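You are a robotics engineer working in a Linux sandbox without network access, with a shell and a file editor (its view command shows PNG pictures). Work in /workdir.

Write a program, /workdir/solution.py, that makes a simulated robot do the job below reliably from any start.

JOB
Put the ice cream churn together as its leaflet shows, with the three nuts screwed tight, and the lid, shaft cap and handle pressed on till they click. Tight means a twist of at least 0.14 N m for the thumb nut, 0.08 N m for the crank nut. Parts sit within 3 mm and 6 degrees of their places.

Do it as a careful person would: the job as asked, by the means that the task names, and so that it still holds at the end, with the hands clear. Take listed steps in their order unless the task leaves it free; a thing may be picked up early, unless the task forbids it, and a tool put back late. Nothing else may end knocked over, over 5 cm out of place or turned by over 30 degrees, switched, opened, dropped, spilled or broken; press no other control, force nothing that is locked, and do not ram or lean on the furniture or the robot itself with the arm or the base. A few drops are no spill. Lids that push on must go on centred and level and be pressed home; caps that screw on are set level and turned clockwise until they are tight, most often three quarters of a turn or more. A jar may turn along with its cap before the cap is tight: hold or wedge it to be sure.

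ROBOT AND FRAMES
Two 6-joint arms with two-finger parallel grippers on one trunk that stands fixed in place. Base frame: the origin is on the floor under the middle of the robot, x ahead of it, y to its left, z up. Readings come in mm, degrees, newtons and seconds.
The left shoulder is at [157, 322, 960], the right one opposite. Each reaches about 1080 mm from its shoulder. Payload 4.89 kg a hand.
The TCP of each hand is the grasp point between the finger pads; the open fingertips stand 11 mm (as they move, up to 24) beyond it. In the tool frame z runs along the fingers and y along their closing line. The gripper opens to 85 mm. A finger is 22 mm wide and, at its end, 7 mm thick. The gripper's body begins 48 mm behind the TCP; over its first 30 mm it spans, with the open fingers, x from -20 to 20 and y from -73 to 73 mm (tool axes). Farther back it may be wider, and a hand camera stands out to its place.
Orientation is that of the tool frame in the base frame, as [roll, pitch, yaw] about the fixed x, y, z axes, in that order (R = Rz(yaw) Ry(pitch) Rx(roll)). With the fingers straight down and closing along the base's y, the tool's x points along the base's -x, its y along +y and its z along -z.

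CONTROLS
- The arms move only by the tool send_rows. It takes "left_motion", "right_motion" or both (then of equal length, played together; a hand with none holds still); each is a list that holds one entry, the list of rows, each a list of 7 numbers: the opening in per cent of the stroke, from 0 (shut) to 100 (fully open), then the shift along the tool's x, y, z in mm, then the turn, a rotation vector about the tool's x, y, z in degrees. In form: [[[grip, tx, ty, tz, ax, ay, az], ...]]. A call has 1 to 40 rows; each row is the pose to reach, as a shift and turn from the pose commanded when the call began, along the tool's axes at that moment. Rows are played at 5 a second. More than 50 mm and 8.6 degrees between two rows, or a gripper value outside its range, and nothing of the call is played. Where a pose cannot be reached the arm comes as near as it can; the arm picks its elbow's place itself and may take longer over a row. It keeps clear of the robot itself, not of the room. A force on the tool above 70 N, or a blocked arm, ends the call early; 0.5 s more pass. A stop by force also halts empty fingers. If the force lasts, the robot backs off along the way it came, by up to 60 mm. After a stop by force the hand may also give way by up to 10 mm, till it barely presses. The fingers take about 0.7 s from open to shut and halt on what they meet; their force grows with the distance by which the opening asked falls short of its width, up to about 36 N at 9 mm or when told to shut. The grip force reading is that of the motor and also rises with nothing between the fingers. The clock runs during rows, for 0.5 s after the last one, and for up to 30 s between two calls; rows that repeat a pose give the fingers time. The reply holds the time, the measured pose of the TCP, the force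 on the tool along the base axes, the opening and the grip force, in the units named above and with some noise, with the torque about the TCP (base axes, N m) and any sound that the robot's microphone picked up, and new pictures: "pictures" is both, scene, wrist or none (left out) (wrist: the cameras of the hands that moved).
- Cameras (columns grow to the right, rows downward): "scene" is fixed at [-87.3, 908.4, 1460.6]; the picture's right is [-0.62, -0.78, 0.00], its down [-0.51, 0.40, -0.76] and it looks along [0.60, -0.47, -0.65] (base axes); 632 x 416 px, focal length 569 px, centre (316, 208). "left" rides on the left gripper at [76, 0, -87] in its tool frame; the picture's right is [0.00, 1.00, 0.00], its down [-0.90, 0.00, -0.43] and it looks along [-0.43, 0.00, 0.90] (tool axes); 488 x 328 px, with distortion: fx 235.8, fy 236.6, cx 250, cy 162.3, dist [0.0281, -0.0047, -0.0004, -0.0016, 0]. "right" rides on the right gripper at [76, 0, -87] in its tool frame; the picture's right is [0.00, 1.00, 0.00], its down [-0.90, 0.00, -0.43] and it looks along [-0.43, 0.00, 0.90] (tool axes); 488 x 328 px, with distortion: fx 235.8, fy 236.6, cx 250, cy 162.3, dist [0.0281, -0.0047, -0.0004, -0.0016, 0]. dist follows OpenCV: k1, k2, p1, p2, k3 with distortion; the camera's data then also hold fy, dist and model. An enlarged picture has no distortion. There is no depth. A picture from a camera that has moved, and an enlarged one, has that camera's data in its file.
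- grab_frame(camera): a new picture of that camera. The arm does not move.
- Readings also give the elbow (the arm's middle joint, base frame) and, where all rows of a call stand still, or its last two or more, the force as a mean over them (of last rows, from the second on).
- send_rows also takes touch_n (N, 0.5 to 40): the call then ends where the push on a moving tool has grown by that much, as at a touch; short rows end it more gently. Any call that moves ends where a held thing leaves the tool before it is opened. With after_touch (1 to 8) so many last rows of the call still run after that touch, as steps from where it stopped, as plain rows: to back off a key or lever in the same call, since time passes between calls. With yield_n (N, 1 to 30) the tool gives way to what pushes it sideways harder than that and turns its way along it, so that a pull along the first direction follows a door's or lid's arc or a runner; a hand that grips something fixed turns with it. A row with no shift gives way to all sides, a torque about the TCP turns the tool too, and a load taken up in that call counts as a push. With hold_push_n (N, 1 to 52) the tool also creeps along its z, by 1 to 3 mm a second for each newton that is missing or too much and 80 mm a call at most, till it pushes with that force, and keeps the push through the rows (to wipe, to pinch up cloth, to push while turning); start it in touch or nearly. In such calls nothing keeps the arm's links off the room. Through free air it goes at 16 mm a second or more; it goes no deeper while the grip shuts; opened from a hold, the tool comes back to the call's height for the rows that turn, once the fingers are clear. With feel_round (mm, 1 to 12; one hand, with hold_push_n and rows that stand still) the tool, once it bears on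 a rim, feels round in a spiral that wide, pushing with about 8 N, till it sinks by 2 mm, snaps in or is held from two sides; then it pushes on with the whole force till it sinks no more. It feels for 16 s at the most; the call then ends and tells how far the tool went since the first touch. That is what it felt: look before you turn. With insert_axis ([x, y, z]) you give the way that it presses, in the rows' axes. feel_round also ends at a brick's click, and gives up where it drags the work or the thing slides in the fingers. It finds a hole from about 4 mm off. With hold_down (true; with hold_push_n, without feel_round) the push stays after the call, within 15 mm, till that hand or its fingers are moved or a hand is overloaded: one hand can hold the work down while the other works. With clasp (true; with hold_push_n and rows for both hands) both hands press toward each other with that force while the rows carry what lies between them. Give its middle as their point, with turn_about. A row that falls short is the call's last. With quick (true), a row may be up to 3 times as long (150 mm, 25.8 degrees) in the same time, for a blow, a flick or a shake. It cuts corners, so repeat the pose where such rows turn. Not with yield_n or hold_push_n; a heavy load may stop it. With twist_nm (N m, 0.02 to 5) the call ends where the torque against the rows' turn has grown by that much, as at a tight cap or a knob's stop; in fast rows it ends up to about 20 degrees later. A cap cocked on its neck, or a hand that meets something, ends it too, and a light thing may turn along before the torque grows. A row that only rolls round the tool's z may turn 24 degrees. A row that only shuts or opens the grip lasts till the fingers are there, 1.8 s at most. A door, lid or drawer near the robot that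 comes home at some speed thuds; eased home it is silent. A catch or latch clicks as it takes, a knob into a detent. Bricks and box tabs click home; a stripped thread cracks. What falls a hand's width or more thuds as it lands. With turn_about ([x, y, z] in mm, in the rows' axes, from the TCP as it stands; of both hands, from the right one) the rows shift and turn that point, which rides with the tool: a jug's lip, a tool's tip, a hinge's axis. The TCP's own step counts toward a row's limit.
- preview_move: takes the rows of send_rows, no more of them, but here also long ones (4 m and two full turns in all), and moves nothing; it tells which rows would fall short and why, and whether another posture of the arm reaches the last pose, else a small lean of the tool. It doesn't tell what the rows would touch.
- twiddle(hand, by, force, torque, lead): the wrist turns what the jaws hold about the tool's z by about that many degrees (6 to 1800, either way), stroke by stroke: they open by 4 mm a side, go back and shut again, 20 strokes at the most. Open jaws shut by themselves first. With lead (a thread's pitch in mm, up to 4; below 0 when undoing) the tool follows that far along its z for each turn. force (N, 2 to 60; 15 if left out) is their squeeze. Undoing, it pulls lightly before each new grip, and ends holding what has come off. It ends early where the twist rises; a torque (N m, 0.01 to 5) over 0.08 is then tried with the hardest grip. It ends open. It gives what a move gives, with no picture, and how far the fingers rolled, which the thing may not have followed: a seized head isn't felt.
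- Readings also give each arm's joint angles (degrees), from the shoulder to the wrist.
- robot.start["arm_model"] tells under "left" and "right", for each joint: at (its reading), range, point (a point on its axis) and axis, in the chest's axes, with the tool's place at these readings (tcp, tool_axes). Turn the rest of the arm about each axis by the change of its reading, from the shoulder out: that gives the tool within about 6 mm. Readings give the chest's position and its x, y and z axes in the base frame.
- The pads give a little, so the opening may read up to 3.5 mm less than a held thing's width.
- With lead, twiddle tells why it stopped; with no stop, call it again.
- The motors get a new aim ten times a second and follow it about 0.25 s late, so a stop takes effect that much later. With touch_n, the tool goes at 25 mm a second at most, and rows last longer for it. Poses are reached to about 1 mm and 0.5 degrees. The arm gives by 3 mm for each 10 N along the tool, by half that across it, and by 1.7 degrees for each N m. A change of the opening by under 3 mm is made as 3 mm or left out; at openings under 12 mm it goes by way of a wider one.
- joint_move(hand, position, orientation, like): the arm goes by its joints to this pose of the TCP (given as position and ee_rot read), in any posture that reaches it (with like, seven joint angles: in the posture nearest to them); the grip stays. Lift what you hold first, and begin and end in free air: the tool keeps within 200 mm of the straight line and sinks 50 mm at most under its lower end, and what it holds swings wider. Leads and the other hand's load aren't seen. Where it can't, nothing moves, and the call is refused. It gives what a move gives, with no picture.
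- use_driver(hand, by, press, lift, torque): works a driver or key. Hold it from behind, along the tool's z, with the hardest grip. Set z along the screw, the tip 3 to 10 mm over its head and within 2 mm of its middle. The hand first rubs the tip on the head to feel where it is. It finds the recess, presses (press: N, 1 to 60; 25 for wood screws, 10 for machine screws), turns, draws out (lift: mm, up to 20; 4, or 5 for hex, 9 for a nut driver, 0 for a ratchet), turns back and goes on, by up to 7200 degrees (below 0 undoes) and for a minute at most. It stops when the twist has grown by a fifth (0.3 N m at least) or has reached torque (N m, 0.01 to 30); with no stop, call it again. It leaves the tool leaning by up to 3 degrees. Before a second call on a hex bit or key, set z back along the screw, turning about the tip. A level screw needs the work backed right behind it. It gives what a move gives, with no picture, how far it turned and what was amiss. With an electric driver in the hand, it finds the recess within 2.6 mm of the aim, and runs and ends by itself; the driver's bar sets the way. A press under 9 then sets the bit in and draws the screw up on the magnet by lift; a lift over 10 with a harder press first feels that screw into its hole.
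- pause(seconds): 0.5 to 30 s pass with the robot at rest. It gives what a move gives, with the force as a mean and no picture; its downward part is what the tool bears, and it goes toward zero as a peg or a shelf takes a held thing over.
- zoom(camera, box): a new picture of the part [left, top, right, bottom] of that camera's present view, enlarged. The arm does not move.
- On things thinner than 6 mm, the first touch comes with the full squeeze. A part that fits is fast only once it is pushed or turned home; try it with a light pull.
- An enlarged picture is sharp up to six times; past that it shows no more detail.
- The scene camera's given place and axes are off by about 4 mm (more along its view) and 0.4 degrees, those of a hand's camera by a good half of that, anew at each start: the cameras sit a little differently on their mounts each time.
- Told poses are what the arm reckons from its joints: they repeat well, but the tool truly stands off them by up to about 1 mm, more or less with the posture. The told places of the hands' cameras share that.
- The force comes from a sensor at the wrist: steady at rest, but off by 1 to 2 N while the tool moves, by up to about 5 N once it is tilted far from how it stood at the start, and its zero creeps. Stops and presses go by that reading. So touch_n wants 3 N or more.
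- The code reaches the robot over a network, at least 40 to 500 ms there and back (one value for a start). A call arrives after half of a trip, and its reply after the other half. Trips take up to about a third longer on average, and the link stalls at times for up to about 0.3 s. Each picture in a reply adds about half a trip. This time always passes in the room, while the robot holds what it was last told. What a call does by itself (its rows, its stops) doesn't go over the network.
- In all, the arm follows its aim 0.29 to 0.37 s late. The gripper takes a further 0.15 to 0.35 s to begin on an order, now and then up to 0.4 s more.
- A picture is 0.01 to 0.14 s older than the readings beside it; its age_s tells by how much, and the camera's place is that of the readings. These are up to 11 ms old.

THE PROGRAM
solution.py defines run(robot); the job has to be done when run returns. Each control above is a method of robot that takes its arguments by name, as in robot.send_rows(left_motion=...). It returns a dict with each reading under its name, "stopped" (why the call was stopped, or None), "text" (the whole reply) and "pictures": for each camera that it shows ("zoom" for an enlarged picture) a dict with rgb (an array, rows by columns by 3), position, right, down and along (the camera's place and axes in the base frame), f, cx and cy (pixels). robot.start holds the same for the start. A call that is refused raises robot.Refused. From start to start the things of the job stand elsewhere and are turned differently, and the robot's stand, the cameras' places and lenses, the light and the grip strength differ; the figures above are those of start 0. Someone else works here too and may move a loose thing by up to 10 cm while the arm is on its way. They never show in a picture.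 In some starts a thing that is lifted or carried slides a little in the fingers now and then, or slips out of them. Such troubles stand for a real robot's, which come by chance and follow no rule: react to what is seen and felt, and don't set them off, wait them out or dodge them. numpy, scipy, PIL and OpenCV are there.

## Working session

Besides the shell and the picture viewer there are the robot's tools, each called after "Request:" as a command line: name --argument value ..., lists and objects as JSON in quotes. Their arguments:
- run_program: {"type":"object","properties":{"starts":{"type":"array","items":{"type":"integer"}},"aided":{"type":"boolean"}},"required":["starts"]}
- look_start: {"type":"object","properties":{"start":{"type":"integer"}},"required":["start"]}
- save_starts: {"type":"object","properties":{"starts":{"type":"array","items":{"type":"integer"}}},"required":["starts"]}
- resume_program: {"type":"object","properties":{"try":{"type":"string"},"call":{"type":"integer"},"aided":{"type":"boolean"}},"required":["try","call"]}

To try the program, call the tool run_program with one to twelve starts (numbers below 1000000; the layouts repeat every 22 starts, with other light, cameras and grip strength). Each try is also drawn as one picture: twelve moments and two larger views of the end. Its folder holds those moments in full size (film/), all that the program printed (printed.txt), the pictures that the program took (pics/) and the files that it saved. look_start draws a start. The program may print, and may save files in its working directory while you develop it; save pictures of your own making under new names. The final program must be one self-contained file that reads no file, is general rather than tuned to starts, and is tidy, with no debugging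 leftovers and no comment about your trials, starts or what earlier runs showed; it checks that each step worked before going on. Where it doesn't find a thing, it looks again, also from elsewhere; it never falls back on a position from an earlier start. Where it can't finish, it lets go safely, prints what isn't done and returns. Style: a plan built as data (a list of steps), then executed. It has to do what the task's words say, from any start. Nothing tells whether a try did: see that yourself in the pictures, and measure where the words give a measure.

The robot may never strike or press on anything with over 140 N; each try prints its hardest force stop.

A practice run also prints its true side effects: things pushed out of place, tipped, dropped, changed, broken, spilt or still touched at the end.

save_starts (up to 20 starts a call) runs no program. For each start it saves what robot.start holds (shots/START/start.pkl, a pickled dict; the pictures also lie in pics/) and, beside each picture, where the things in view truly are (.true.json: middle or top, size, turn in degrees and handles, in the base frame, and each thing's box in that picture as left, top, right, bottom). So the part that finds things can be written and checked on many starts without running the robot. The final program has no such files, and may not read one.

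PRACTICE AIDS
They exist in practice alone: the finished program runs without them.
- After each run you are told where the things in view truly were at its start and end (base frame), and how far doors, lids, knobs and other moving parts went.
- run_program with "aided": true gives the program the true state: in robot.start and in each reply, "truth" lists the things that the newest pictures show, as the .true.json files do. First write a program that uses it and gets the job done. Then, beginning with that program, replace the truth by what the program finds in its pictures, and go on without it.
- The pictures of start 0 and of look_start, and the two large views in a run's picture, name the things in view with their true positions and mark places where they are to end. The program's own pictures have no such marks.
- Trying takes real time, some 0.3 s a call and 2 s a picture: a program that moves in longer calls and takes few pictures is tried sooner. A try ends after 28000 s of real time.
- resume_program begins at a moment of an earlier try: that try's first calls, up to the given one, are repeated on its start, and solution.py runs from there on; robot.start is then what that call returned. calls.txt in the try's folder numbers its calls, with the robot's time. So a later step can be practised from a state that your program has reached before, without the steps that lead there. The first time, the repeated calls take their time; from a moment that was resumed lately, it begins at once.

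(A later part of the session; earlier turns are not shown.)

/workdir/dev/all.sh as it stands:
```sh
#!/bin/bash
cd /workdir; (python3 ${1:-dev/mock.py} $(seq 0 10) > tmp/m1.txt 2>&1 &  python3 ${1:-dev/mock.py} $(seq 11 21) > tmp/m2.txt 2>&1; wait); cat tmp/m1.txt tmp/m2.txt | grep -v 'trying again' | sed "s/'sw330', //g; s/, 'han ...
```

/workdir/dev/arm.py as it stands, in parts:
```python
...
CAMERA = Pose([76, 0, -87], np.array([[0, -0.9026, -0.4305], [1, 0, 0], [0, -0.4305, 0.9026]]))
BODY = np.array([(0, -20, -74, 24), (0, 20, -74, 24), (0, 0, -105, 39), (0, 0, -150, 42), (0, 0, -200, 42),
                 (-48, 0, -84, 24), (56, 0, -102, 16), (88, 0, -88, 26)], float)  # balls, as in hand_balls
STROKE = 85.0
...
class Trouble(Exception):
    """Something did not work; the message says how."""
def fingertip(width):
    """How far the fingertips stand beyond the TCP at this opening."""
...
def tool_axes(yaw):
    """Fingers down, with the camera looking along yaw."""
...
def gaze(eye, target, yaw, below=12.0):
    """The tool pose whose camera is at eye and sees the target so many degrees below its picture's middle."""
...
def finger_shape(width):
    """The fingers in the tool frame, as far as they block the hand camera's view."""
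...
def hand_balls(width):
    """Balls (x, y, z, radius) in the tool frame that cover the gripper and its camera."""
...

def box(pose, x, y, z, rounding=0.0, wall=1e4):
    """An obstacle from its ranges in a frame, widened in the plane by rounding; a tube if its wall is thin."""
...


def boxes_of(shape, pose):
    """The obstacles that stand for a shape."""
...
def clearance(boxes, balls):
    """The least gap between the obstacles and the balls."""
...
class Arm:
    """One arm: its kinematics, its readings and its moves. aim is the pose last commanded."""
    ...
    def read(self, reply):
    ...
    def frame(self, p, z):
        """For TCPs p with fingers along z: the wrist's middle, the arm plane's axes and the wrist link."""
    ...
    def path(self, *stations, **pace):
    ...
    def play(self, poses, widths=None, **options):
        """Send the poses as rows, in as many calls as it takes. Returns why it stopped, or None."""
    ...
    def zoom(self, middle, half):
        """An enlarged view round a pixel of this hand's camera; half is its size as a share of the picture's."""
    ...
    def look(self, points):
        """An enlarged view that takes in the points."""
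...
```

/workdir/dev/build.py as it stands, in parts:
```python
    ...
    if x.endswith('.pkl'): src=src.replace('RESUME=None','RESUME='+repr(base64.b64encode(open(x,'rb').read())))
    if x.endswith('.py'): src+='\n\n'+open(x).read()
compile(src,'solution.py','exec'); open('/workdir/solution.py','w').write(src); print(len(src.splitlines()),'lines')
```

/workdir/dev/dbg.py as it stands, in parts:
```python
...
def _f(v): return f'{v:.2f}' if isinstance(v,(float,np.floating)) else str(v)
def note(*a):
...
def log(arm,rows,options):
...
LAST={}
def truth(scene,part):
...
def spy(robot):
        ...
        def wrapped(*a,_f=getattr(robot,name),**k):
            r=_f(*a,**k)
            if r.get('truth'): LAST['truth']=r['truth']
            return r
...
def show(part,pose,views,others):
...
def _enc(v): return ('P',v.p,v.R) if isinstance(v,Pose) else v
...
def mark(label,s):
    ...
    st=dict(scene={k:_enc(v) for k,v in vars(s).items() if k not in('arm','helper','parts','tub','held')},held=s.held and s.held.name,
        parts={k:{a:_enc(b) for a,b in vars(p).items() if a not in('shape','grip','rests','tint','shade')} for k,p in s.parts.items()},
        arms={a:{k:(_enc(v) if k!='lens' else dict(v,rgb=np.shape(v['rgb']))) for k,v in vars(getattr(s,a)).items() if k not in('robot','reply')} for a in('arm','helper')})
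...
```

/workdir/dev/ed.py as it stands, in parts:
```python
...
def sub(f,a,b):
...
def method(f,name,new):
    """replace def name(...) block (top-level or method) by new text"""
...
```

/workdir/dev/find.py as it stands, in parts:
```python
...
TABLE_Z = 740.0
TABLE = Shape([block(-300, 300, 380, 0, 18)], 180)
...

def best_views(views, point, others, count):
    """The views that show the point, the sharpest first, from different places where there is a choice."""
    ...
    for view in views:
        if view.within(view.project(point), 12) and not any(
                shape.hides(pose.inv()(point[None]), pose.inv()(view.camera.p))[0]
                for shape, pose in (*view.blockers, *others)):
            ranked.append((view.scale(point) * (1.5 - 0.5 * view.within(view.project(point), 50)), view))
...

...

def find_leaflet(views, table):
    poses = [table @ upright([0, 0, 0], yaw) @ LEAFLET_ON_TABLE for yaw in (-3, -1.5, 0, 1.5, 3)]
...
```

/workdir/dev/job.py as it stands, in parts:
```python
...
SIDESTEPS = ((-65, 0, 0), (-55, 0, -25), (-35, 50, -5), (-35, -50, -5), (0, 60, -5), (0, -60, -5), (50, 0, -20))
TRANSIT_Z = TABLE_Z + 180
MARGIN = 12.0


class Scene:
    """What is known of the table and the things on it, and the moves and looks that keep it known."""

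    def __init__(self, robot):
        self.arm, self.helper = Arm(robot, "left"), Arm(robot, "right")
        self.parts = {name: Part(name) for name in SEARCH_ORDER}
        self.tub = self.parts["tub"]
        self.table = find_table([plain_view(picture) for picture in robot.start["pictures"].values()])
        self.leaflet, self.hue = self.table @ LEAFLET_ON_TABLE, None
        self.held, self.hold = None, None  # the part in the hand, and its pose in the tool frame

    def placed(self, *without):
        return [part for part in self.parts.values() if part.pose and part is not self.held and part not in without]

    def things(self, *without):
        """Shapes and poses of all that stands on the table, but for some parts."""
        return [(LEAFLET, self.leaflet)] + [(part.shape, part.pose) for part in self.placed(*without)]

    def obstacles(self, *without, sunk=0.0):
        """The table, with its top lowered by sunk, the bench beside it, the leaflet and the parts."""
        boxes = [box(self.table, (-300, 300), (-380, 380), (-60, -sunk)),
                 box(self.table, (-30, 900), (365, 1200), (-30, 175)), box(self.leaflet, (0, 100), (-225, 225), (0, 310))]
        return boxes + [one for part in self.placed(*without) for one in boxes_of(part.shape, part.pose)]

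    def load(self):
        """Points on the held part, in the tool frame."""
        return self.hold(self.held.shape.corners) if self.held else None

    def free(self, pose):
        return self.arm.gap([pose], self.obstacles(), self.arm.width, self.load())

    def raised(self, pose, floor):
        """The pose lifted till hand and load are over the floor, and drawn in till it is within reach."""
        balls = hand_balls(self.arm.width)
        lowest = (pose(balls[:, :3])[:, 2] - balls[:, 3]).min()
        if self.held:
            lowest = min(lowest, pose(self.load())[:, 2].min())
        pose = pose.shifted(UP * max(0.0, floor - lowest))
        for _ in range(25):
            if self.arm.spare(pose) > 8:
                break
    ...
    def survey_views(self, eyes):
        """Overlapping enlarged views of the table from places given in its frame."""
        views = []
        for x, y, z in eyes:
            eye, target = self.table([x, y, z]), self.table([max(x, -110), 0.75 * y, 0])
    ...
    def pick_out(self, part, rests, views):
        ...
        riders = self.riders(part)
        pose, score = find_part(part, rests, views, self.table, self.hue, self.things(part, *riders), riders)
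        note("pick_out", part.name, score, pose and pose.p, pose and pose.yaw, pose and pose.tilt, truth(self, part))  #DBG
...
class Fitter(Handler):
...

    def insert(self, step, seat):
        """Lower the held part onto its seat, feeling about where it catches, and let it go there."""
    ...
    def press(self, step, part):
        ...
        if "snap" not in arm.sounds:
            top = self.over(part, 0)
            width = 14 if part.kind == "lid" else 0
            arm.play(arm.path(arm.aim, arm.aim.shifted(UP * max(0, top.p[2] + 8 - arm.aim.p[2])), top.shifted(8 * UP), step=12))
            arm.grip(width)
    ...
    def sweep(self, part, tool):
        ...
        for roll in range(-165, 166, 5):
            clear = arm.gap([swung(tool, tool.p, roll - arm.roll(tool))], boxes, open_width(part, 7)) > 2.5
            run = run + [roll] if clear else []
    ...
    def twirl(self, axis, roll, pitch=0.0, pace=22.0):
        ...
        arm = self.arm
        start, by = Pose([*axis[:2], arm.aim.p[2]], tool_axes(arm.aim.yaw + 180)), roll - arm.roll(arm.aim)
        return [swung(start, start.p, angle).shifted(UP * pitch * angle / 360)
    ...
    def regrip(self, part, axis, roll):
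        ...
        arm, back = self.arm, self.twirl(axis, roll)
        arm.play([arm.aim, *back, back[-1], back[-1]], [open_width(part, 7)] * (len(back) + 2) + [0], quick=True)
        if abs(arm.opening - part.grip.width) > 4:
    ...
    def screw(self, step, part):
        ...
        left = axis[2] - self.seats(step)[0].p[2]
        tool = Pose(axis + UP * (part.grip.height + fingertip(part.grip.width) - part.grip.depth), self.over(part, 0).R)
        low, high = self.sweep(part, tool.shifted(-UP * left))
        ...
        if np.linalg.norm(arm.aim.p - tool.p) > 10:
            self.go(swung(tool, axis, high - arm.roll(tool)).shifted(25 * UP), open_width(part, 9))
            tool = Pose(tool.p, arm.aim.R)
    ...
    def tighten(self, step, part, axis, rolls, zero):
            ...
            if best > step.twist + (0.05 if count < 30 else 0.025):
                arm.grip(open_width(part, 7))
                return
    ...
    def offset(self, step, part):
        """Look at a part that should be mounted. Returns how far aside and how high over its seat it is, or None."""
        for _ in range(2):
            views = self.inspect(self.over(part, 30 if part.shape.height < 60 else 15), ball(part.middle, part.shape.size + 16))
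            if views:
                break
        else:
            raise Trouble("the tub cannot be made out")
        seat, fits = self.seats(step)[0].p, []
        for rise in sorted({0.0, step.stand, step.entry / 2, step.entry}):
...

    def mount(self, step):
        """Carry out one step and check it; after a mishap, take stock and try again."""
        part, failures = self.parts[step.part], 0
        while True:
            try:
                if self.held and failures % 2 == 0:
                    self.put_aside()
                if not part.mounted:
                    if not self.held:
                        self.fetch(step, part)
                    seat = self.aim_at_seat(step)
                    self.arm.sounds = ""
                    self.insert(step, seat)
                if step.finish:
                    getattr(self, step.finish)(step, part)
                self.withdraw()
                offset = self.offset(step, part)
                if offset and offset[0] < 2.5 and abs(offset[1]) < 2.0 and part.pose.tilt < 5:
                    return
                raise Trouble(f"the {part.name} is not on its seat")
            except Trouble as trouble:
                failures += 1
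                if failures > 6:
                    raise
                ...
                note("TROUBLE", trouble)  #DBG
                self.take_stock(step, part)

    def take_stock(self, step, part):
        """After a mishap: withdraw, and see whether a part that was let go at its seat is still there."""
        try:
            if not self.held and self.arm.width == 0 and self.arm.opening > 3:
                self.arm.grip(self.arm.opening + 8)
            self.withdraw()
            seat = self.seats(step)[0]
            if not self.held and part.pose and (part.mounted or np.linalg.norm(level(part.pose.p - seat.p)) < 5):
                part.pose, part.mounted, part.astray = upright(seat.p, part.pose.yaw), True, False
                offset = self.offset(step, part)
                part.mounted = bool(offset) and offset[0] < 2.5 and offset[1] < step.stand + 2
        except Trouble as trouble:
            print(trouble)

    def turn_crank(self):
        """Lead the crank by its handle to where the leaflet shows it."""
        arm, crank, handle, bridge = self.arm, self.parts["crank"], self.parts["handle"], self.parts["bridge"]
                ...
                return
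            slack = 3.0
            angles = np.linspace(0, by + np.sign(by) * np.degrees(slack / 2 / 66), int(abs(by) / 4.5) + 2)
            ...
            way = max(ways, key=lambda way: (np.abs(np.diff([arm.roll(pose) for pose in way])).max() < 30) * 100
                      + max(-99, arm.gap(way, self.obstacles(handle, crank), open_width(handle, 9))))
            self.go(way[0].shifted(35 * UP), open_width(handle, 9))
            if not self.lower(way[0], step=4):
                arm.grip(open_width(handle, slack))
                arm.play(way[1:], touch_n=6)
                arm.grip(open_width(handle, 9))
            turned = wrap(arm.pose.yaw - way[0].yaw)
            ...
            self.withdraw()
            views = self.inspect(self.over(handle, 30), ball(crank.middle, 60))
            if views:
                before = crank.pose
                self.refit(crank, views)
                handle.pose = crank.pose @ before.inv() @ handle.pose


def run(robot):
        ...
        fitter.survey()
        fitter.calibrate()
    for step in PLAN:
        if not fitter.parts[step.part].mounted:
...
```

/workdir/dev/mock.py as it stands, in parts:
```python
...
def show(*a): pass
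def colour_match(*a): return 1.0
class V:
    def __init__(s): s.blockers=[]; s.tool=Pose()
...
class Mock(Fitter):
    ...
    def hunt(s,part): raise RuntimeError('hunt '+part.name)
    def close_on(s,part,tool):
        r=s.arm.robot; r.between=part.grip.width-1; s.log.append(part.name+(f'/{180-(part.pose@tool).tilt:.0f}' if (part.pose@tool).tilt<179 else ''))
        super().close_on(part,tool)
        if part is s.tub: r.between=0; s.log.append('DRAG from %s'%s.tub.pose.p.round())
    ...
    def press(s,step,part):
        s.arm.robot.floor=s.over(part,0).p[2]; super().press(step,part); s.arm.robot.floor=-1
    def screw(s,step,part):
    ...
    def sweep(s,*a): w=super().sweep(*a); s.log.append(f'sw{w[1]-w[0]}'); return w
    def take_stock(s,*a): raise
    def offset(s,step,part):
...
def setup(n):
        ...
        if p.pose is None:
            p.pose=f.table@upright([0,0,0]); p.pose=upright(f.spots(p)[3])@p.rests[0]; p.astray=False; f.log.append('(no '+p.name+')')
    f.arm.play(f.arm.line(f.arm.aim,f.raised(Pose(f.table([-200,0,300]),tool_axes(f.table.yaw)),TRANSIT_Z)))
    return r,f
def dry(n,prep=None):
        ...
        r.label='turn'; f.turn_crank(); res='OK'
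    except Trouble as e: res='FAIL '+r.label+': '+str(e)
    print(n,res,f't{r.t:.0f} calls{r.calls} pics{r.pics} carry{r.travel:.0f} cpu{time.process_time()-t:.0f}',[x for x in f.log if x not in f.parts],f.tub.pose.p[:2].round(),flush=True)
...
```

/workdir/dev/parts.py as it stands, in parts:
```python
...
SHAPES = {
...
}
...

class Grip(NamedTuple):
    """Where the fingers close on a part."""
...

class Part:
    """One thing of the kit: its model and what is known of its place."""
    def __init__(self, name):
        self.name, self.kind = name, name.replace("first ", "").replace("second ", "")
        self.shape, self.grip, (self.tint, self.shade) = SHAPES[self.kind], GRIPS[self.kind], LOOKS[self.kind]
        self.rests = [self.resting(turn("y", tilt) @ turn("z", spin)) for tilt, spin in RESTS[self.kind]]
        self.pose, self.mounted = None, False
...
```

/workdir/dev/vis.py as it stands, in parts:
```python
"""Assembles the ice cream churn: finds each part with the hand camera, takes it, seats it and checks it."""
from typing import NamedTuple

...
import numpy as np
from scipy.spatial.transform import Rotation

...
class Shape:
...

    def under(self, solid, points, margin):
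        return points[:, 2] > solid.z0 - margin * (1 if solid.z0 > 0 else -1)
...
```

```bash
cd /workdir; cp dev/job.py tmp/job_v2.py; cat > tmp/e.py <<'EOF'
exec(open('/workdir/dev/ed.py').read())
sub('vis','from typing import NamedTuple','from functools import cached_property\nfrom typing import NamedTuple')
sub('vis','''    def under(self, solid, points, margin):''','''    @cached_property
    def bulk(self):
        """Evenly spread points of its material."""
        pitch = self.size / 25
        axes = [np.arange(low + pitch / 2, high, pitch) for low, high in zip(self.corners.min(0), self.corners.max(0))]
        grid = np.stack(np.meshgrid(*axes), -1).reshape(-1, 3)
        return grid[self.holds(grid)]

    @cached_property
    def balls(self):
        """Balls without size that stand for it in checks for room."""
        points = np.vstack([self.corners[::len(self.corners) // 150 + 1], self.bulk[::len(self.bulk) // 80 + 1]])
        return np.c_[points, np.zeros(len(points))]

    def under(self, solid, points, margin):''')
sub('arm','''def box(pose, x''','''def travel_balls(width):
    """The same, with the space between the fingers filled."""
    between = [(0, y, fingertip(width) - 11, 11) for y in np.linspace(-width / 2, width / 2, 7) * max(0, 1 - 8 / max(width, 1))]
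    return np.vstack([hand_balls(width), between])


def carried(balls, pose):
    return np.c_[pose(balls[:, :3]), balls[:, 3]]


def box(pose, x''')
method('arm','gap','''
    def gap(self, poses, boxes, hand, pads=0.0):
        """The least gap to the obstacles over the poses, less a pad for each; -inf out of reach. hand: its balls."""
        spare, links = self.links(poses)
        if spare < 0:
            return -np.inf
        grown = np.reshape(pads, (-1, 1, 1)) * [0, 0, 0, 1]
        return min(clearance(boxes, np.array([carried(hand, pose) for pose in poses]) + grown), clearance(boxes, links + grown))
''')
s=open('/workdir/dev/parts.py').read()
a=s.index('class Grip(NamedTuple)'); b=s.index('class Part:')
s=s[:a]+'''ALL_ROUND = tuple(range(0, 360, 15))


class Grip(NamedTuple):
    """Where the fingers close on a part."""
    height: float  # of the middle of the contact, over the part's foot
    depth: float  # how far the fingertips pass that middle
    width: float
    lines: tuple = ALL_ROUND  # the bearings of the closing line in the part's frame
    along: float = 0.0  # from the part's axis, along its x
    aside: float = 0.0  # from the part's axis, along the closing line


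# The first grip of a part serves to mount it, the others to move it or to set it upright.
GRIPS = {
    "tub": [Grip(92, 8, 8, (60, 90, 120, 240, 270, 300), aside=58.5)],
    "canister": [Grip(99, 9, 71.8), Grip(54, 9, 71.8), Grip(9, 9, 71.8)],
    "dasher": [Grip(122, 10, 10), Grip(108, 6, 10)],
    "lid": [Grip(18, 5.5, 25.8), Grip(5.3, 4, 79.7)],
    "bridge": [Grip(6, 4, 34, (90, 270)), Grip(36, 5, 8.9, along=35)],
    "thumb nut": [Grip(10, 3.5, 20.5), Grip(7, 5, 20.5)],
    "large gear": [Grip(6, 4, 48.7, tuple(range(10, 360, 20)))],
    "shaft cap": [Grip(7, 4.5, 19.9)],
    "small gear": [Grip(32, 5, 15, tuple(range(30, 360, 60))), Grip(22, 5, 18.9)],
    "crank": [Grip(8, 5.5, 28, (90, 270, 75, 105, 255, 285)), Grip(4.4, 3, 19.8, (90, 270), 66), Grip(20, 4, 8, along=66)],
    "crank nut": [Grip(7, 4, 21.9)],
    "handle": [Grip(25, 8, 26)],
}


'''+s[b:]
s=s.replace('self.shape, self.grip, (self.tint, self.shade) = SHAPES[self.kind], GRIPS[self.kind], LOOKS[self.kind]\n','self.shape, self.grips, (self.tint, self.shade) = SHAPES[self.kind], GRIPS[self.kind], LOOKS[self.kind]\n        self.grip = self.grips[0]\n')
open('/workdir/dev/parts.py','w').write(s)
sub('dbg',"('shape','grip','rests'","('shape','grip','grips','rests'")

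sub('find','''def find_leaflet(''','''def guesses(part, views, table, hue, others):
    """Poses of the part on the table, resting in any of its ways, the likeliest first."""
    found = [examine(part, rest, place, views, hue, others, ())
             for rest in part.rests for place in candidates(part, rest, views, table, hue, others, 4)]
    return [pose for pose, score in sorted(found, key=lambda pair: -pair[1]) if score > 0.3]


def perches(part, tub, views, hue, others, count):
    """Points in and on the tub where the views show the part's tint."""
    step, alike = 4.0, [(shape, pose) for shape, pose in others if shape is part.shape]
    grid = tub(np.stack(np.meshgrid(*[np.arange(-110, 111, step)] * 2, np.arange(14, 220, step)), -1))
    rows, votes, seen = grid.reshape(len(grid), -1, 3), 0.0, 0.7
    for view in views:
        pixels, free = view.project(rows), 1 - hidden_by(view, alike).astype(np.float32)
        usable = view.within(pixels) * view.sample(free, pixels)
        votes, seen = votes + usable * view.sample(likeness(view, part.tint, hue), pixels), seen + usable
    votes, points = gaussian_filter((votes / seen).reshape(grid.shape[:3]), 0.4 * part.shape.size / step), []
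    while len(points) < count and votes.max() > 0.03:
        points.append(grid[np.unravel_index(votes.argmax(), votes.shape)])
        votes[np.linalg.norm(grid - points[-1], axis=-1) < 8 + part.shape.size] = 0
    return points


def all_attitudes(shape, step):
    """Axes for the shape in every direction, about step degrees apart."""
    spins = np.arange(0, shape.period, step * shape.size / np.linalg.norm(shape.corners[:, :2], axis=1).max())
    return [turn("z", yaw) @ turn("y", tilt) @ turn("z", spin) for tilt in np.linspace(0, 180, int(180 / step) + 1)
            for yaw in np.linspace(0, 360, int(360 * np.sin(np.radians(tilt)) / step) + 1, endpoint=False)
            for spin in (spins if len(spins) else [0])]


def attitude(part, middle, views, hue, others):
    """The pose of a part that lies anyhow with its middle near a point, from close views; and its score."""
    shape, best = part.shape, (None, 0.0)
    step = float(np.clip(shape.size / 12, 1.5, 5))
    disc = disc_of(4 + 0.25 * shape.size, step)
    lying = [upright([*middle[:2], TABLE_Z], yaw) @ rest for rest in part.rests for yaw in turns_of(part, rest, 1.5 * step)
             if abs(TABLE_Z + rest(shape.centre)[2] - middle[2]) < 6 + 0.5 * shape.size]
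    leaning = (Pose(middle - R @ shape.centre, R) for R in all_attitudes(shape, 18))
    for poses, shifts in ((lying, disc), (leaning, np.vstack([disc + UP * step * k for k in range(-3, 4)]))):
        found = sorted((search(shape, [pose], views, shifts, 1.5 * step) for pose in poses), key=lambda pair: -pair[1])
        for pose, _ in found[:12]:
            pose, quality = fit(shape, pose, views, (6, 6, 6, 8, 8, 8), others, (12, 8, 5, 3, 2))
            score = quality * (0.7 + 0.3 * colour_match(part, pose, views, hue, others))
            note("   attitude", quality, score, pose(shape.centre), pose.tilt)  #DBG
            if pose(shape.corners)[:, 2].min() > TABLE_Z - 3:
                best = max(best, (pose, score), key=lambda pair: pair[1])
        if best[1] > 0.65:
            break
    return best


def find_leaflet(''')
sub('vis','from scipy.spatial','from scipy.ndimage import gaussian_filter\nfrom scipy.spatial')

s=open('/workdir/dev/job.py').read()
a=s.index('class Scene:'); b=s.index('    def insert(self, step, seat):')
s=s[:a]+'''class Scene:
    """What is known of the table and the things on it, and the moves and looks that keep it known."""

    def __init__(self, robot):
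        self.arm, self.helper = Arm(robot, "left"), Arm(robot, "right")
        self.parts = {name: Part(name) for name in SEARCH_ORDER}
        self.tub = self.parts["tub"]
        self.table = find_table([plain_view(picture) for picture in robot.start["pictures"].values()])
        self.leaflet, self.hue = self.table @ LEAFLET_ON_TABLE, None
        self.held, self.hold, self.held_width = None, None, 0.0  # the part in the hand, and its pose in the tool frame

    def placed(self, *without):
        return [part for part in self.parts.values() if part.pose and part is not self.held and part not in without
                and (part is self.tub or not part.astray)]

    def loose(self, *without):
        return [part for part in self.placed(self.tub, *without) if not part.mounted]

    def riders(self, part):
        return [other for other in self.parts.values() if other.mounted] if part is self.tub else []

    def things(self, *without):
        """Shapes and poses of all that stands on the table, but for some parts."""
        return [(LEAFLET, self.leaflet)] + [(part.shape, part.pose) for part in self.placed(*without)]

    def obstacles(self, *without, sunk=0.0):
        """The table, with its top lowered by sunk, the bench beside it, the leaflet and the parts."""
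        boxes = [box(self.table, (-300, 300), (-380, 380), (-60, -sunk)),
                 box(self.table, (-30, 900), (365, 1200), (-30, 175)), box(self.leaflet, (0, 100), (-213, 213), (0, 308))]
        return boxes + [one for part in self.placed(*without) for one in boxes_of(part.shape, part.pose)]

    def hand(self):
        """Balls in the tool frame for the hand and what it holds."""
        if self.held:
            return np.vstack([hand_balls(self.held_width), carried(self.held.shape.balls, self.hold)])
        return travel_balls(self.arm.width)

    def free(self, pose):
        return self.arm.gap([pose], self.obstacles(), self.hand())

    def raised(self, pose, height):
        """The pose lifted till hand and load are so high over the table, and drawn in till it is within reach."""
        balls = carried(self.hand(), pose)
        pose = pose.shifted(UP * max(0.0, TABLE_Z + height - (balls[:, 2] - balls[:, 3]).min()))
        for _ in range(25):
            if self.arm.spare(pose) > 8:
                break
            pose = pose.shifted(10 * unit(level(self.arm.base - pose.p)))
        return pose

    def route(self, start, goal):
        """Stations of a clear way, or None. Loads go as low as they can, the empty hand over the top of all."""
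        boxes, hand = self.obstacles(), self.hand()
        ends = [(end.p, self.free(end) - 1) for end in (start, goal)]

        def clear(way, margin):
            poses = self.arm.path(*way, step=12)
            pads = [min(margin, *(room + 0.1 * np.linalg.norm(pose.p - p) for p, room in ends)) for pose in poses]
            return self.arm.gap(poses, boxes, hand, pads) >= 0

        def climbs(pose, height):
            top, back = self.raised(pose, height), pose @ Pose([0, 0, -70])
            yield [pose, top]
            yield [pose, back, self.raised(back, height)]
            for shift in (reach * heading(angle) for reach in (25, 60) for angle in range(0, 360, 45)):
                yield [pose, pose.shifted(shift + UP * min(25, top.p[2] - pose.p[2])), self.raised(top.shifted(shift), height)]

        for margin in (MARGIN, 5, 1.5) if ends[1][1] > -1 else ():
            if np.linalg.norm(level(goal.p - start.p)) < 90 and clear([start, goal], margin):
                return [start, goal]
            for height in (*(CARRY_HEIGHTS if self.held else ()), *TRANSIT_HEIGHTS):
                up, down = (next((way for way in climbs(end, height) if clear(way, margin)), None) for end in (start, goal))
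                if up and down and clear([up[-1], down[-1]], margin):
                    way = up + down[::-1]
                    return [start] + [b for a, b in zip(way, way[1:]) if max(apart(a, b)) > 0.01]
        return None

    def move(self, poses, **options):
        """Play poses with the working arm. Returns why it stopped; a part that slips out is trouble."""
        stopped = self.arm.play(poses, **options)
        if self.held and (self.arm.opening < self.held_width - 4 or "left the tool" in (stopped or "")):
            part, self.held = self.held, None
            part.pose, part.astray = self.arm.pose @ self.hold, True
            raise Trouble(f"the {part.name} slipped out of the fingers")
        return stopped

    def go(self, *goals):
        """Move through free air to each of the goals in turn."""
        arm, stations = self.arm, [self.arm.aim]
        for goal in goals:
            way = self.route(stations[-1], goal)
            if way is None:
                raise Trouble("there is no clear way for the arm")
            stations += way[1:]
        poses = arm.path(*stations, step=60 if self.held else 100, swing=20, eased=True)
        stopped = self.move([*poses, goals[-1]], quick=True)
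        arm.aim = arm.pose
        if stopped:
            raise Trouble(f"the arm was stopped on its way ({stopped})")

    def spread(self, width):
        """Give the empty fingers this opening, first getting clear if they lack the room."""
        arm = self.arm
        if abs(width - arm.width) > 1:
            if arm.gap([arm.aim], self.obstacles(), np.vstack([self.hand(), travel_balls(width)])) < 4:
                self.go(self.raised(arm.aim, TRANSIT_HEIGHTS[2]))
            arm.play([arm.aim], [width])

    def past_hand(self, view):
        """The view, knowing that the held part hides some of it."""
        if self.held:
            view.blockers.append((self.held.shape, view.tool @ self.hold))
        return view

    def survey_views(self, eyes):
        """Overlapping enlarged views of the table from places given in its frame."""
        views = []
        self.spread(STROKE)
        for x, y, z in eyes:
            eye, target = self.table([x, y, z]), self.table([max(x, -110), 0.75 * y, 0])
            pose = self.raised(gaze(eye, target, self.table.yaw, 0), TRANSIT_HEIGHTS[0])
            if self.route(self.arm.aim, pose):
                self.go(pose)
                views += [self.arm.zoom(np.array([u, v]), 0.28) for u in (0.28, 0.72) for v in (0.28, 0.72)]
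        return views

    def views_round(self, centre, points, stations, count):
        """Views of the points from the first few places that allow it: bearings, each with (back, up) choices."""
        views, things = [], self.things(self.tub)
        self.spread(STROKE)
        for yaw, choices in stations:
            yaw += bearing(centre - self.arm.base)
            for eye in (centre + UP * height - back * heading(yaw) for back, height in choices):
                pose = gaze(eye, centre, yaw, -8)
                if len(views) < count and self.free(pose) > MARGIN and not hidden_from(eye, centre, things[:1]) and (
                        self.route(self.arm.aim, pose)):
                    self.go(pose)
                    views.append(self.arm.look(points))
                    break
        return views

    def survey(self):
        """Find the table's edges, the leaflet and the parts, and learn how the hand camera sits."""
        views = self.survey_views(FRONT_EYES)
        self.find_furniture(views)
        missing = [part for part in self.parts.values() if not self.pick_out(part, views, 0.45)]
        if missing:
            views += self.survey_views(SIDE_EYES)
            for part in missing:
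                self.pick_out(part, views, 0.45)
        self.calibrate()
        for view in views:
            view.camera = view.told @ self.arm.mount
        self.find_furniture(views)
        self.review(self.loose(), views)

    def find_furniture(self, views):
        top, _ = fit(TABLE, self.table.shifted(-18 * UP), views, (12, 12, 0.1, 0.01, 0.01, 1.5), spans=(14, 8, 4))
        self.table = top.shifted(18 * UP)
        self.hue, self.leaflet = table_hue(views, self.table), find_leaflet(views, self.table)[0]
        note("furniture", self.table.p, self.table.yaw, self.table.inv()(self.leaflet.p), len(views))  #DBG

    def relocate(self, part, pose):
        """Note a part's new pose; what is mounted goes along with the tub."""
        for rider in self.riders(part):
            rider.pose = pose @ part.pose.inv() @ rider.pose
        part.pose, part.astray = pose, False

    def pick_out(self, part, views, least):
        """Look in the views for a part that rests in its usual way; tells whether it is there."""
        riders = self.riders(part)
        pose, score = find_part(part, views, self.table, self.hue, self.things(part, *riders), riders)
        note("pick_out", part.name, score, pose and pose.p, pose and pose.yaw, pose and pose.tilt, truth(self, part))  #DBG
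        if score > least:
            if riders and abs(wrap(pose.yaw - part.pose.yaw)) > 90:
                pose = swung(pose, pose.p, 180)
            self.relocate(part, pose)
        return score > least

    def review(self, parts, views):
        """Check in the views that the parts are where they are thought to be, and follow those that have moved."""
        for part in parts:
            others = self.things(part)
            seen = best_views(views, part.middle, others, 3)
            if seen:
                pose, quality = fit(part.shape, part.pose, seen, (4, 4, 0.5, 0.01, 0.01, 4), others, (8, 5, 3))
                score = np.sqrt(quality * colour_match(part, pose, seen, self.hue, others))
                note("review", part.name, score, pose.p, truth(self, part))  #DBG
                if score > 0.5:
                    self.relocate(part, pose)
                else:
                    self.pick_out(part, views, 0.6)

    def eyes_near(self, point):
        x, y, _ = self.table.inv()(point)
        return [(x - 130, y - 60, 400), (x - 130, y + 60, 400)]

    def scrutinise(self, part, middle):
        """Look closely at a place where a part seems to lie; tells whether it does."""
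        views = self.views_round(middle, ball(middle, 1.2 * part.shape.size + 10), CLOSE_STATIONS, 3)
        keep(self, part, "close", views, middle)  #DBG
        pose, score = attitude(part, middle, views, self.hue, self.things(part)) if len(views) > 1 else (None, 0.0)
        note("scrutinise", part.name, score, len(views), pose and pose(part.shape.centre), pose and pose.tilt, truth(self, part))  #DBG
        if score > 0.4:
            self.relocate(part, pose)
        return score > 0.4

    def hunt(self, part):
        """Look for a part that is not where it was thought to be: nearby first, then from all over."""
        rounds, views, tried = [self.eyes_near(part.middle)] if part.pose else [], [], []
        part.astray = True
        for eyes in (*rounds, FRONT_EYES, SIDE_EYES):
            views += self.survey_views(eyes)
            if part is self.tub:
                if self.pick_out(part, views, 0.45):
                    return
                continue
            self.review([self.tub, *self.loose()], views)
            keep(self, part, "wide", views, None)  #DBG
            middles = [pose(part.shape.centre) for pose in guesses(part, views, self.table, self.hue, self.things())]
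            if self.try_places(part, middles, tried, 2) or eyes is FRONT_EYES and self.search_tub(part, tried):
                return
        raise Trouble(f"the {part.name} is nowhere to be seen")

    def try_places(self, part, middles, tried, count):
        """Scrutinise the first few of the places that are not among those tried; tells whether the part was there."""
        limit = len(tried) + count
        for middle in middles:
            if len(tried) < limit and all(np.linalg.norm(middle - other) > 0.5 * part.shape.size + 5 for other in tried):
                tried.append(middle)
                if self.scrutinise(part, middle):
                    return True
        return False

    def search_tub(self, part, tried):
        """Look for a part that may have fallen into the tub or onto the work."""
        centre = self.tub.pose(UP * 120)
        views = self.views_round(centre, ball(centre, 110), TUB_STATIONS, 5)
        keep(self, part, "tub", views, None)  #DBG
        return self.try_places(part, perches(part, self.tub.pose, views, self.hue, self.things(), 6), tried, 3)

    def tub_outline(self):
        return self.tub.pose(self.tub.shape.corners * [1.12, 1.12, 1.05])

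    def calibrate(self):
        """Learn how the hand camera sits, from views of the tub from several sides."""
        for attempt in range(3):
            if attempt or self.tub.astray:
                self.hunt(self.tub)
            centre = self.tub.pose(UP * 100)
            views = self.views_round(centre, self.tub_outline(), TUB_STATIONS, 5)
            mount, pose, misfit = calibrate(self.tub.shape, upright([*centre[:2], TABLE_Z], self.tub.pose.yaw), views)
            quality = min(fit(self.tub.shape, pose, [view], (0.1,) * 6, spans=(2,))[1] for view in views)
            note("calibrate", len(views), mount.p, rotvec(mount.R), pose.p, pose.yaw, misfit, quality)  #DBG
            if len(views) > 2 and misfit < 1 and quality > 0.45:
                self.arm.mount, self.tub.pose = mount, pose
                return
        raise Trouble("the views of the tub do not agree")

    def sight(self, hover, *subjects):
        """Go to hover by way of a place beside it. For each set of points, views from both places."""
        marks, fingers = np.vstack(subjects), finger_shape(self.arm.width)

        def hidden(pose):
            return fingers.hides(pose.inv()(marks), CAMERA.p).mean()

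        need = max(4, min(MARGIN, self.free(hover)) - 2)
        beside = [pose for pose in (hover @ Pose(shift) for shift in SIDESTEPS) if self.free(pose) > need]
        beside = [pose for _, pose in sorted(enumerate(beside), key=lambda pair: hidden(pair[1]) + 0.06 * pair[0])]
        views = []
        for station in (*beside[:1], hover):
            self.go(station)
            views.append([self.arm.look(points) for points in subjects])
        return [list(column) for column in zip(*views)]

    def measure(self, part, views, reach, turning, spread):
        """Fit a part within reach (mm) and turning (degrees) of its known pose. Returns the pose and its quality."""
        shape, others, standing = part.shape, self.things(part), part.pose.tilt < 20
        turning = min(turning, shape.period / 2) if standing else turning
        poses = [swung(part.pose, part.middle, angle) for angle in np.arange(-(turning // 4), turning // 4 + 1) * 4]
        pose, _ = search(shape, poses, views, disc_of(reach, 1.0), 1.5, others)
        spread = (*spread[:5], spread[5] if turning else 0.01)
        if turning and standing and shape.period < 360:
            pose, _ = fit(shape, Pose(pose.p, part.pose.R), views, (*spread[:5], 0.01), others, (4,))
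            pose = best_turn(shape, pose, views, turning, others)
        pose, quality = fit(shape, pose, views, spread, others)
        note("measure", part.name, quality, pose.p, pose.yaw, pose.tilt, "moved", pose.p - part.pose.p, wrap(pose.yaw - part.pose.yaw), truth(self, part))  #DBG
        show(part, pose, views, others)  #DBG
        return pose, quality

    def overhead(self, point):
        """A tool pose with the fingertips at a point and the most room, as near the present roll as can be."""
        poses = (Pose(point + UP * fingertip(12), tool_axes(self.arm.aim.yaw + 180 + angle))
                 for angle in sorted(range(-180, 180, 15), key=abs))
        return first_or_best(poses, self.free, 10)[0]

    def inspect(self, point, focus):
        """Go over a point of the work and measure the tub. Returns close views of the points in focus."""
        for _ in range(2):
            local = self.tub.pose.inv()(np.vstack([point, focus]))
            hover, _ = first_or_best(filter(None, (self.overhead(point + UP * rise) for rise in (0, 15, 30))), self.free, 8)
            if hover is None:
                raise Trouble("the work is out of reach")
            whole, close = self.sight(hover, self.tub_outline(), focus)
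            pose, quality = self.measure(self.tub, whole, 12, 14, (4, 4, 0.7, 0.01, 0.01, 3))
            if quality > 0.55:
                self.relocate(self.tub, pose)
                return close
            self.hunt(self.tub)
            point, focus = self.tub.pose(local[0]), self.tub.pose(local[1:])
        raise Trouble("the tub cannot be made out")


# ---------------------------------------------------------------- taking and carrying

class Grasp(NamedTuple):
    tool: Pose  # in the part's frame
    width: float
    line: float
    lean: float  # about the closing line; at 0 the hand comes from the part's top

    @property
    def gape(self):
        return min(STROKE, self.width + 18)


def grasps(part, grips, leans):
    """Grasps from above whose closing line is about level."""
    up, own = part.pose.R[2], boxes_of(part.shape, Pose())
    for grip in grips:
        lines = (bearing(up) + 90, bearing(up) - 90) if grip.lines is ALL_ROUND and abs(up[2]) < 0.96 else grip.lines
        hand = hand_balls(min(STROKE, grip.width + 18))
        for line, lean in ((line, lean) for line in lines if abs(up @ heading(line)) < 0.35 for lean in leans):
            R = turn("z", line - 90) @ turn("y", lean) @ np.diag([-1.0, 1.0, -1.0])
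            if up @ R[:, 2] < -0.45:
                contact = np.array([np.clip(-15 * up @ R[:, 0], -5, 5), 0, fingertip(grip.width) - grip.depth])
                tool = Pose([grip.along, 0, grip.height] + heading(line) * grip.aside - R @ contact, R)
                tips = (part.pose @ tool)([[x, y, fingertip(grip.width)] for x in (-11, 11) for y in (-grip.width / 2, grip.width / 2)])
                least = max(0.0, TABLE_Z + 2 - tips[:, 2].min())
                for rise in np.arange(least, max(least, 2.5) + 0.1, 1.2) if least < grip.depth + 2 else ():
                    if clearance(own, carried(hand, tool.shifted(up * rise))) > 0:
                        yield Grasp(tool.shifted(up * rise), grip.width, line, lean)
                        break


def approach(goal):
    """The poses from a hover down to a grasp."""
    return [goal @ Pose([0, 0, -back]) for back in (55, 40, 25, 12, 0)]


def tipped(line, tip):
    """The axes of a part that is tipped from upright about a closing line."""
    return turn("y", tip) @ turn("z", 90 - line)


def releases(shape, line, lean):
    """Ways to let go of a part that is held so: its tip then, the tip at which it comes to rest, and its fall."""
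    tips = np.arange(-180, 180)
    ups = np.outer(-np.sin(np.radians(tips)), heading(line - 90)) + np.outer(np.cos(np.radians(tips)), UP)
    heights = ups @ shape.bulk.mean(0) - (ups @ shape.corners.T).min(1)

    def settle(k):
        while heights[k] > min(heights[k - 1], heights[(k + 1) % 360]):
            k = min((k - 1) % 360, (k + 1) % 360, key=heights.__getitem__)
        return k

    allowed = np.flatnonzero(np.abs(wrap(tips + lean)) <= MOST_LEAN)
    for k in {*(k for k in allowed if settle(k) == k), min(allowed, key=lambda k: abs(tips[k]))}:
        rest = settle(k)
        if all(settle((k + side) % 360) == rest for side in (-8, 8)):
            yield tips[k], tips[rest], heights[k] - heights[rest]


class Handler(Scene):
    """Takes parts from the table and puts them down again."""

    def grasp_room(self, part, pose, grasp):
        """How much room the hand has to take or leave a part at a pose, up to what is of use."""
        goal = pose @ grasp.tool
        poses = [*approach(goal), goal.shifted(20 * UP)]
        gap = self.arm.gap(poses, self.obstacles(part, sunk=10), hand_balls(grasp.gape))
        body = (goal(BODY[:, :3])[:, 2] - BODY[:, 3]).min() - TABLE_Z
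        return min(gap, 10.0, body - 3, self.arm.spare(*poses))

    def spots(self, part, near, pull):
        """Free places on the table within easy reach, the best first; each mm from near costs pull mm of room."""
        boxes, rated = self.obstacles(part)[1:], []
        for x in range(-240, 20, 30):
            for y in range(-300, 301, 30):
                spot = self.table([x, y, 0])
                balls = np.array([[*(spot + UP * z), part.shape.size * 0.5 + z / 2] for z in (10, 60, 110, 160)])
                if 400 < np.linalg.norm(level(spot - self.arm.base)) < 800:
                    rated.append((min(clearance(boxes, balls), 35) - pull * np.linalg.norm(level(spot - near)) - (x < -220) * 8, spot))
        return [spot for _, spot in sorted(rated, key=lambda pair: -pair[0])]

    def place_for(self, part, grasp, stance):
        """A free place where the part, held so, can be left in this stance, if lying with its top toward the arm; or None."""
        roll = self.arm.roll(part.pose @ grasp.tool)

        def merit(place):
            room, facing = self.grasp_room(part, place, grasp), place.R[:, 2] @ unit(level(self.arm.base - place.p))
            return room + 3 * facing - abs(self.arm.roll(place @ grasp.tool) - roll) / 100 if room > 5 else -np.inf

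        for spot in self.spots(part, part.middle, 0.025)[:6]:
            place, _ = first_or_best((upright(spot, yaw) @ stance for yaw in range(0, 360, 20)), merit, np.inf)
            if place:
                return place
        return None

    def locate(self, part, grasp):
        """Look at a loose part from over a grasp. Tells whether it lies so that the grasp will do."""
        before = part.pose
        self.spread(grasp.gape)
        (views,) = self.sight(approach(before @ grasp.tool)[0], ball(part.middle, part.shape.size + 8))
        rocking = 0.01 if before.tilt < 0.1 else 2.0
        pose, quality = self.measure(part, views, 8, 16, (4, 4, 1.0, rocking, rocking, 5))
        colour = colour_match(part, pose, views[-1:], self.hue, self.things(part))
        note("colour", colour)  #DBG
        if quality < (0.55 if colour < 0.15 or part is self.tub else 0.4):
            part.astray = True
            return False
        self.relocate(part, pose)
        return apart(pose @ grasp.tool, before @ grasp.tool)[0] < 10 and self.grasp_room(part, pose, grasp) > 1

    def back_off(self, by=55):
        """Draw the hand back along its fingers, as far as it reaches."""
        arm = self.arm
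        while by > 5 and arm.spare(arm.aim @ Pose([0, 0, -by])) < 2:
            by -= 5
        self.move(arm.line(arm.aim, arm.aim @ Pose([0, 0, -by]), step=25, eased=True))
        arm.aim = arm.pose

    def lift_clear(self):
        """Raise the held part till it is clear of what it stood on or in."""
        arm = self.arm
        rises = [rise for rise in range(CARRY_HEIGHTS[0], 140, 5) if arm.spare(arm.aim.shifted(UP * rise)) > 0] or [10]
        rise = next((rise for rise in rises if self.free(arm.aim.shifted(UP * rise)) > 4), rises[0])
        self.move(arm.line(arm.aim, arm.aim.shifted(UP * rise), step=10))
        arm.aim = arm.pose

    def close_on(self, part, grasp):
        """Go down to a part that has just been located and close the fingers on it."""
        arm, goal = self.arm, part.pose @ grasp.tool
        if arm.play(arm.path(arm.aim, approach(goal)[1], goal, step=5, swing=5), touch_n=5):
            part.astray = True
            raise Trouble(f"the fingers met something on their way to the {part.name}")
        arm.grip(0)
        note("take", part.name, arm.opening, (arm.pose.inv() @ part.pose).p - grasp.tool.inv().p, grasp.lean, truth(self, part))  #DBG
        if not -4.5 < arm.opening - grasp.width < 3:
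            arm.grip(grasp.gape)
            part.astray = True
            raise Trouble(f"the fingers missed the {part.name}")

    def take(self, part, grasp):
        self.close_on(part, grasp)
        hold, contact = self.arm.pose.inv() @ part.pose, grasp.tool([0, 0, fingertip(grasp.width) - 5])
        hold.p[1] -= hold(contact)[1]  # the fingers draw it to their middle
        self.held, self.hold, self.held_width, part.mounted = part, hold, self.arm.opening, False
        sabotage(self)  #DBG
        self.lift_clear()
        self.check_hold()

    def check_hold(self):
        """Look at the part in the hand and note how it sits."""
        arm, shape = self.arm, self.held.shape
        view = arm.look((arm.pose @ self.hold)(ball(shape.centre, shape.size + 6)))
        pose, spin = view.tool @ self.hold, 2.0 if shape.period else 0.01
        firm, quality = fit(shape, pose, [view], (0.3, 0.3, 0.5, 0.3, 0.5, spin), axes=view.tool.R)
        slid, slid_quality = fit(shape, pose, [view], (4, 0.3, 4, 0.3, 5, spin), spans=(20, 12, 6, 4, 2), axes=view.tool.R)
        note("hold", self.held.name, *[(round(q, 2), (view.tool.inv() @ p).p - self.hold.p, rotvec((view.tool.inv() @ p).R @ self.hold.R.T)) for p, q in ((firm, quality), (slid, slid_quality))])  #DBG
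        shifted = np.linalg.norm(slid(shape.centre) - firm(shape.centre)) > 1.5 or apart(slid, firm)[1] > 2
        self.hold = view.tool.inv() @ (slid if shifted and slid_quality > quality - 0.02 or slid_quality > quality + 0.1 else firm)
        show(self.held, view.tool @ self.hold, [view], ())  #DBG

    def let_go(self, slack):
        part = self.held
        part.pose, self.held = self.arm.pose @ self.hold, None
        self.arm.grip(min(STROKE, self.held_width + slack))

    def lower(self, goal, touch=4.0, step=2.5):
        """Go straight to a pose unless the hand meets something first; tells whether it did."""
        arm = self.arm
        step = max(step, np.linalg.norm(goal.p - arm.aim.p) / 39)
        return bool(self.move(arm.line(arm.aim, goal, step=step, swing=3), touch_n=touch))

    def set_down(self, place):
        """Stand the held part on the table."""
        part = self.held
        self.go((place @ self.hold.inv()).shifted(CARRY_HEIGHTS[0] * UP))
        self.check_hold()
        self.lower((place @ self.hold.inv()).shifted(-5 * UP))
        self.let_go(18)
        part.pose = place
        self.back_off()

    def put_aside(self):
        """Leave the held part on a free place, upright if the hand can do that."""
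        part, tool = self.held, self.hold.inv()
        part.pose, grasp = self.arm.pose @ self.hold, Grasp(tool, self.held_width, 0, 0)
        place = self.place_for(part, grasp, Pose()) or self.place_for(part, grasp, part.resting(part.pose.R))
        if place is None:
            raise Trouble(f"there is no free place for the {part.name}")
        self.set_down(place)

    def shunt(self, part):
        """Try to move a part within easy reach and upright, or nearer to that. Tells whether there is a grasp for it."""
        options = []
        for grasp in grasps(part, part.grips, range(-180, 180, 10)):
            room = self.grasp_room(part, part.pose, grasp)
            for tip, rest, fall in releases(part.shape, grasp.line, grasp.lean) if room > 2 else ():
                lean = max(180 - (part.pose @ grasp.tool).tilt, abs(wrap(tip + grasp.lean)))
                spare_grip = grasp.width != part.grip.width
                options.append((room - lean / 6 - abs(rest) / 5 - fall / 4 - 3 * spare_grip, grasp, tip, rest))
        for _, grasp, tip, rest in sorted(options, key=lambda option: -option[0])[:12]:
            place = self.place_for(part, grasp, part.resting(tipped(grasp.line, tip)))
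            if place:
                note("shunt", part.name, part.pose.tilt, grasp.width, grasp.line, grasp.lean, tip, rest)  #DBG
                if self.locate(part, grasp):
                    self.take(part, grasp)
                    self.set_down(place)
                    part.astray = tip != rest
                return True
        return False

    def tub_reach(self, pose):
        """The reach to spare over both posts of a tub that stands so."""
        tops = pose([[-76, 0, 218], [76, 0, 218]])
        return self.arm.spare(*[Pose(top, tool_axes(bearing(self.arm.base - top))) for top in tops])

    def tub_place(self, crowding):
        """A place near the tub's that is within reach and leaves room round the crowding parts, or None."""
        tub, boxes = self.tub, self.obstacles(self.tub, *self.riders(self.tub))[1:]
        columns = np.vstack([carried(part.shape.balls[::4], part.pose) for part in crowding]) * [1, 1, 0, 0] + [0, 0, TABLE_Z + 85, 0]

        def rim_gap(point):
            return clearance(boxes, np.array([[*(point + UP * z), 58 + z / 20] for z in (10, 70)]))

        def merit(pose):
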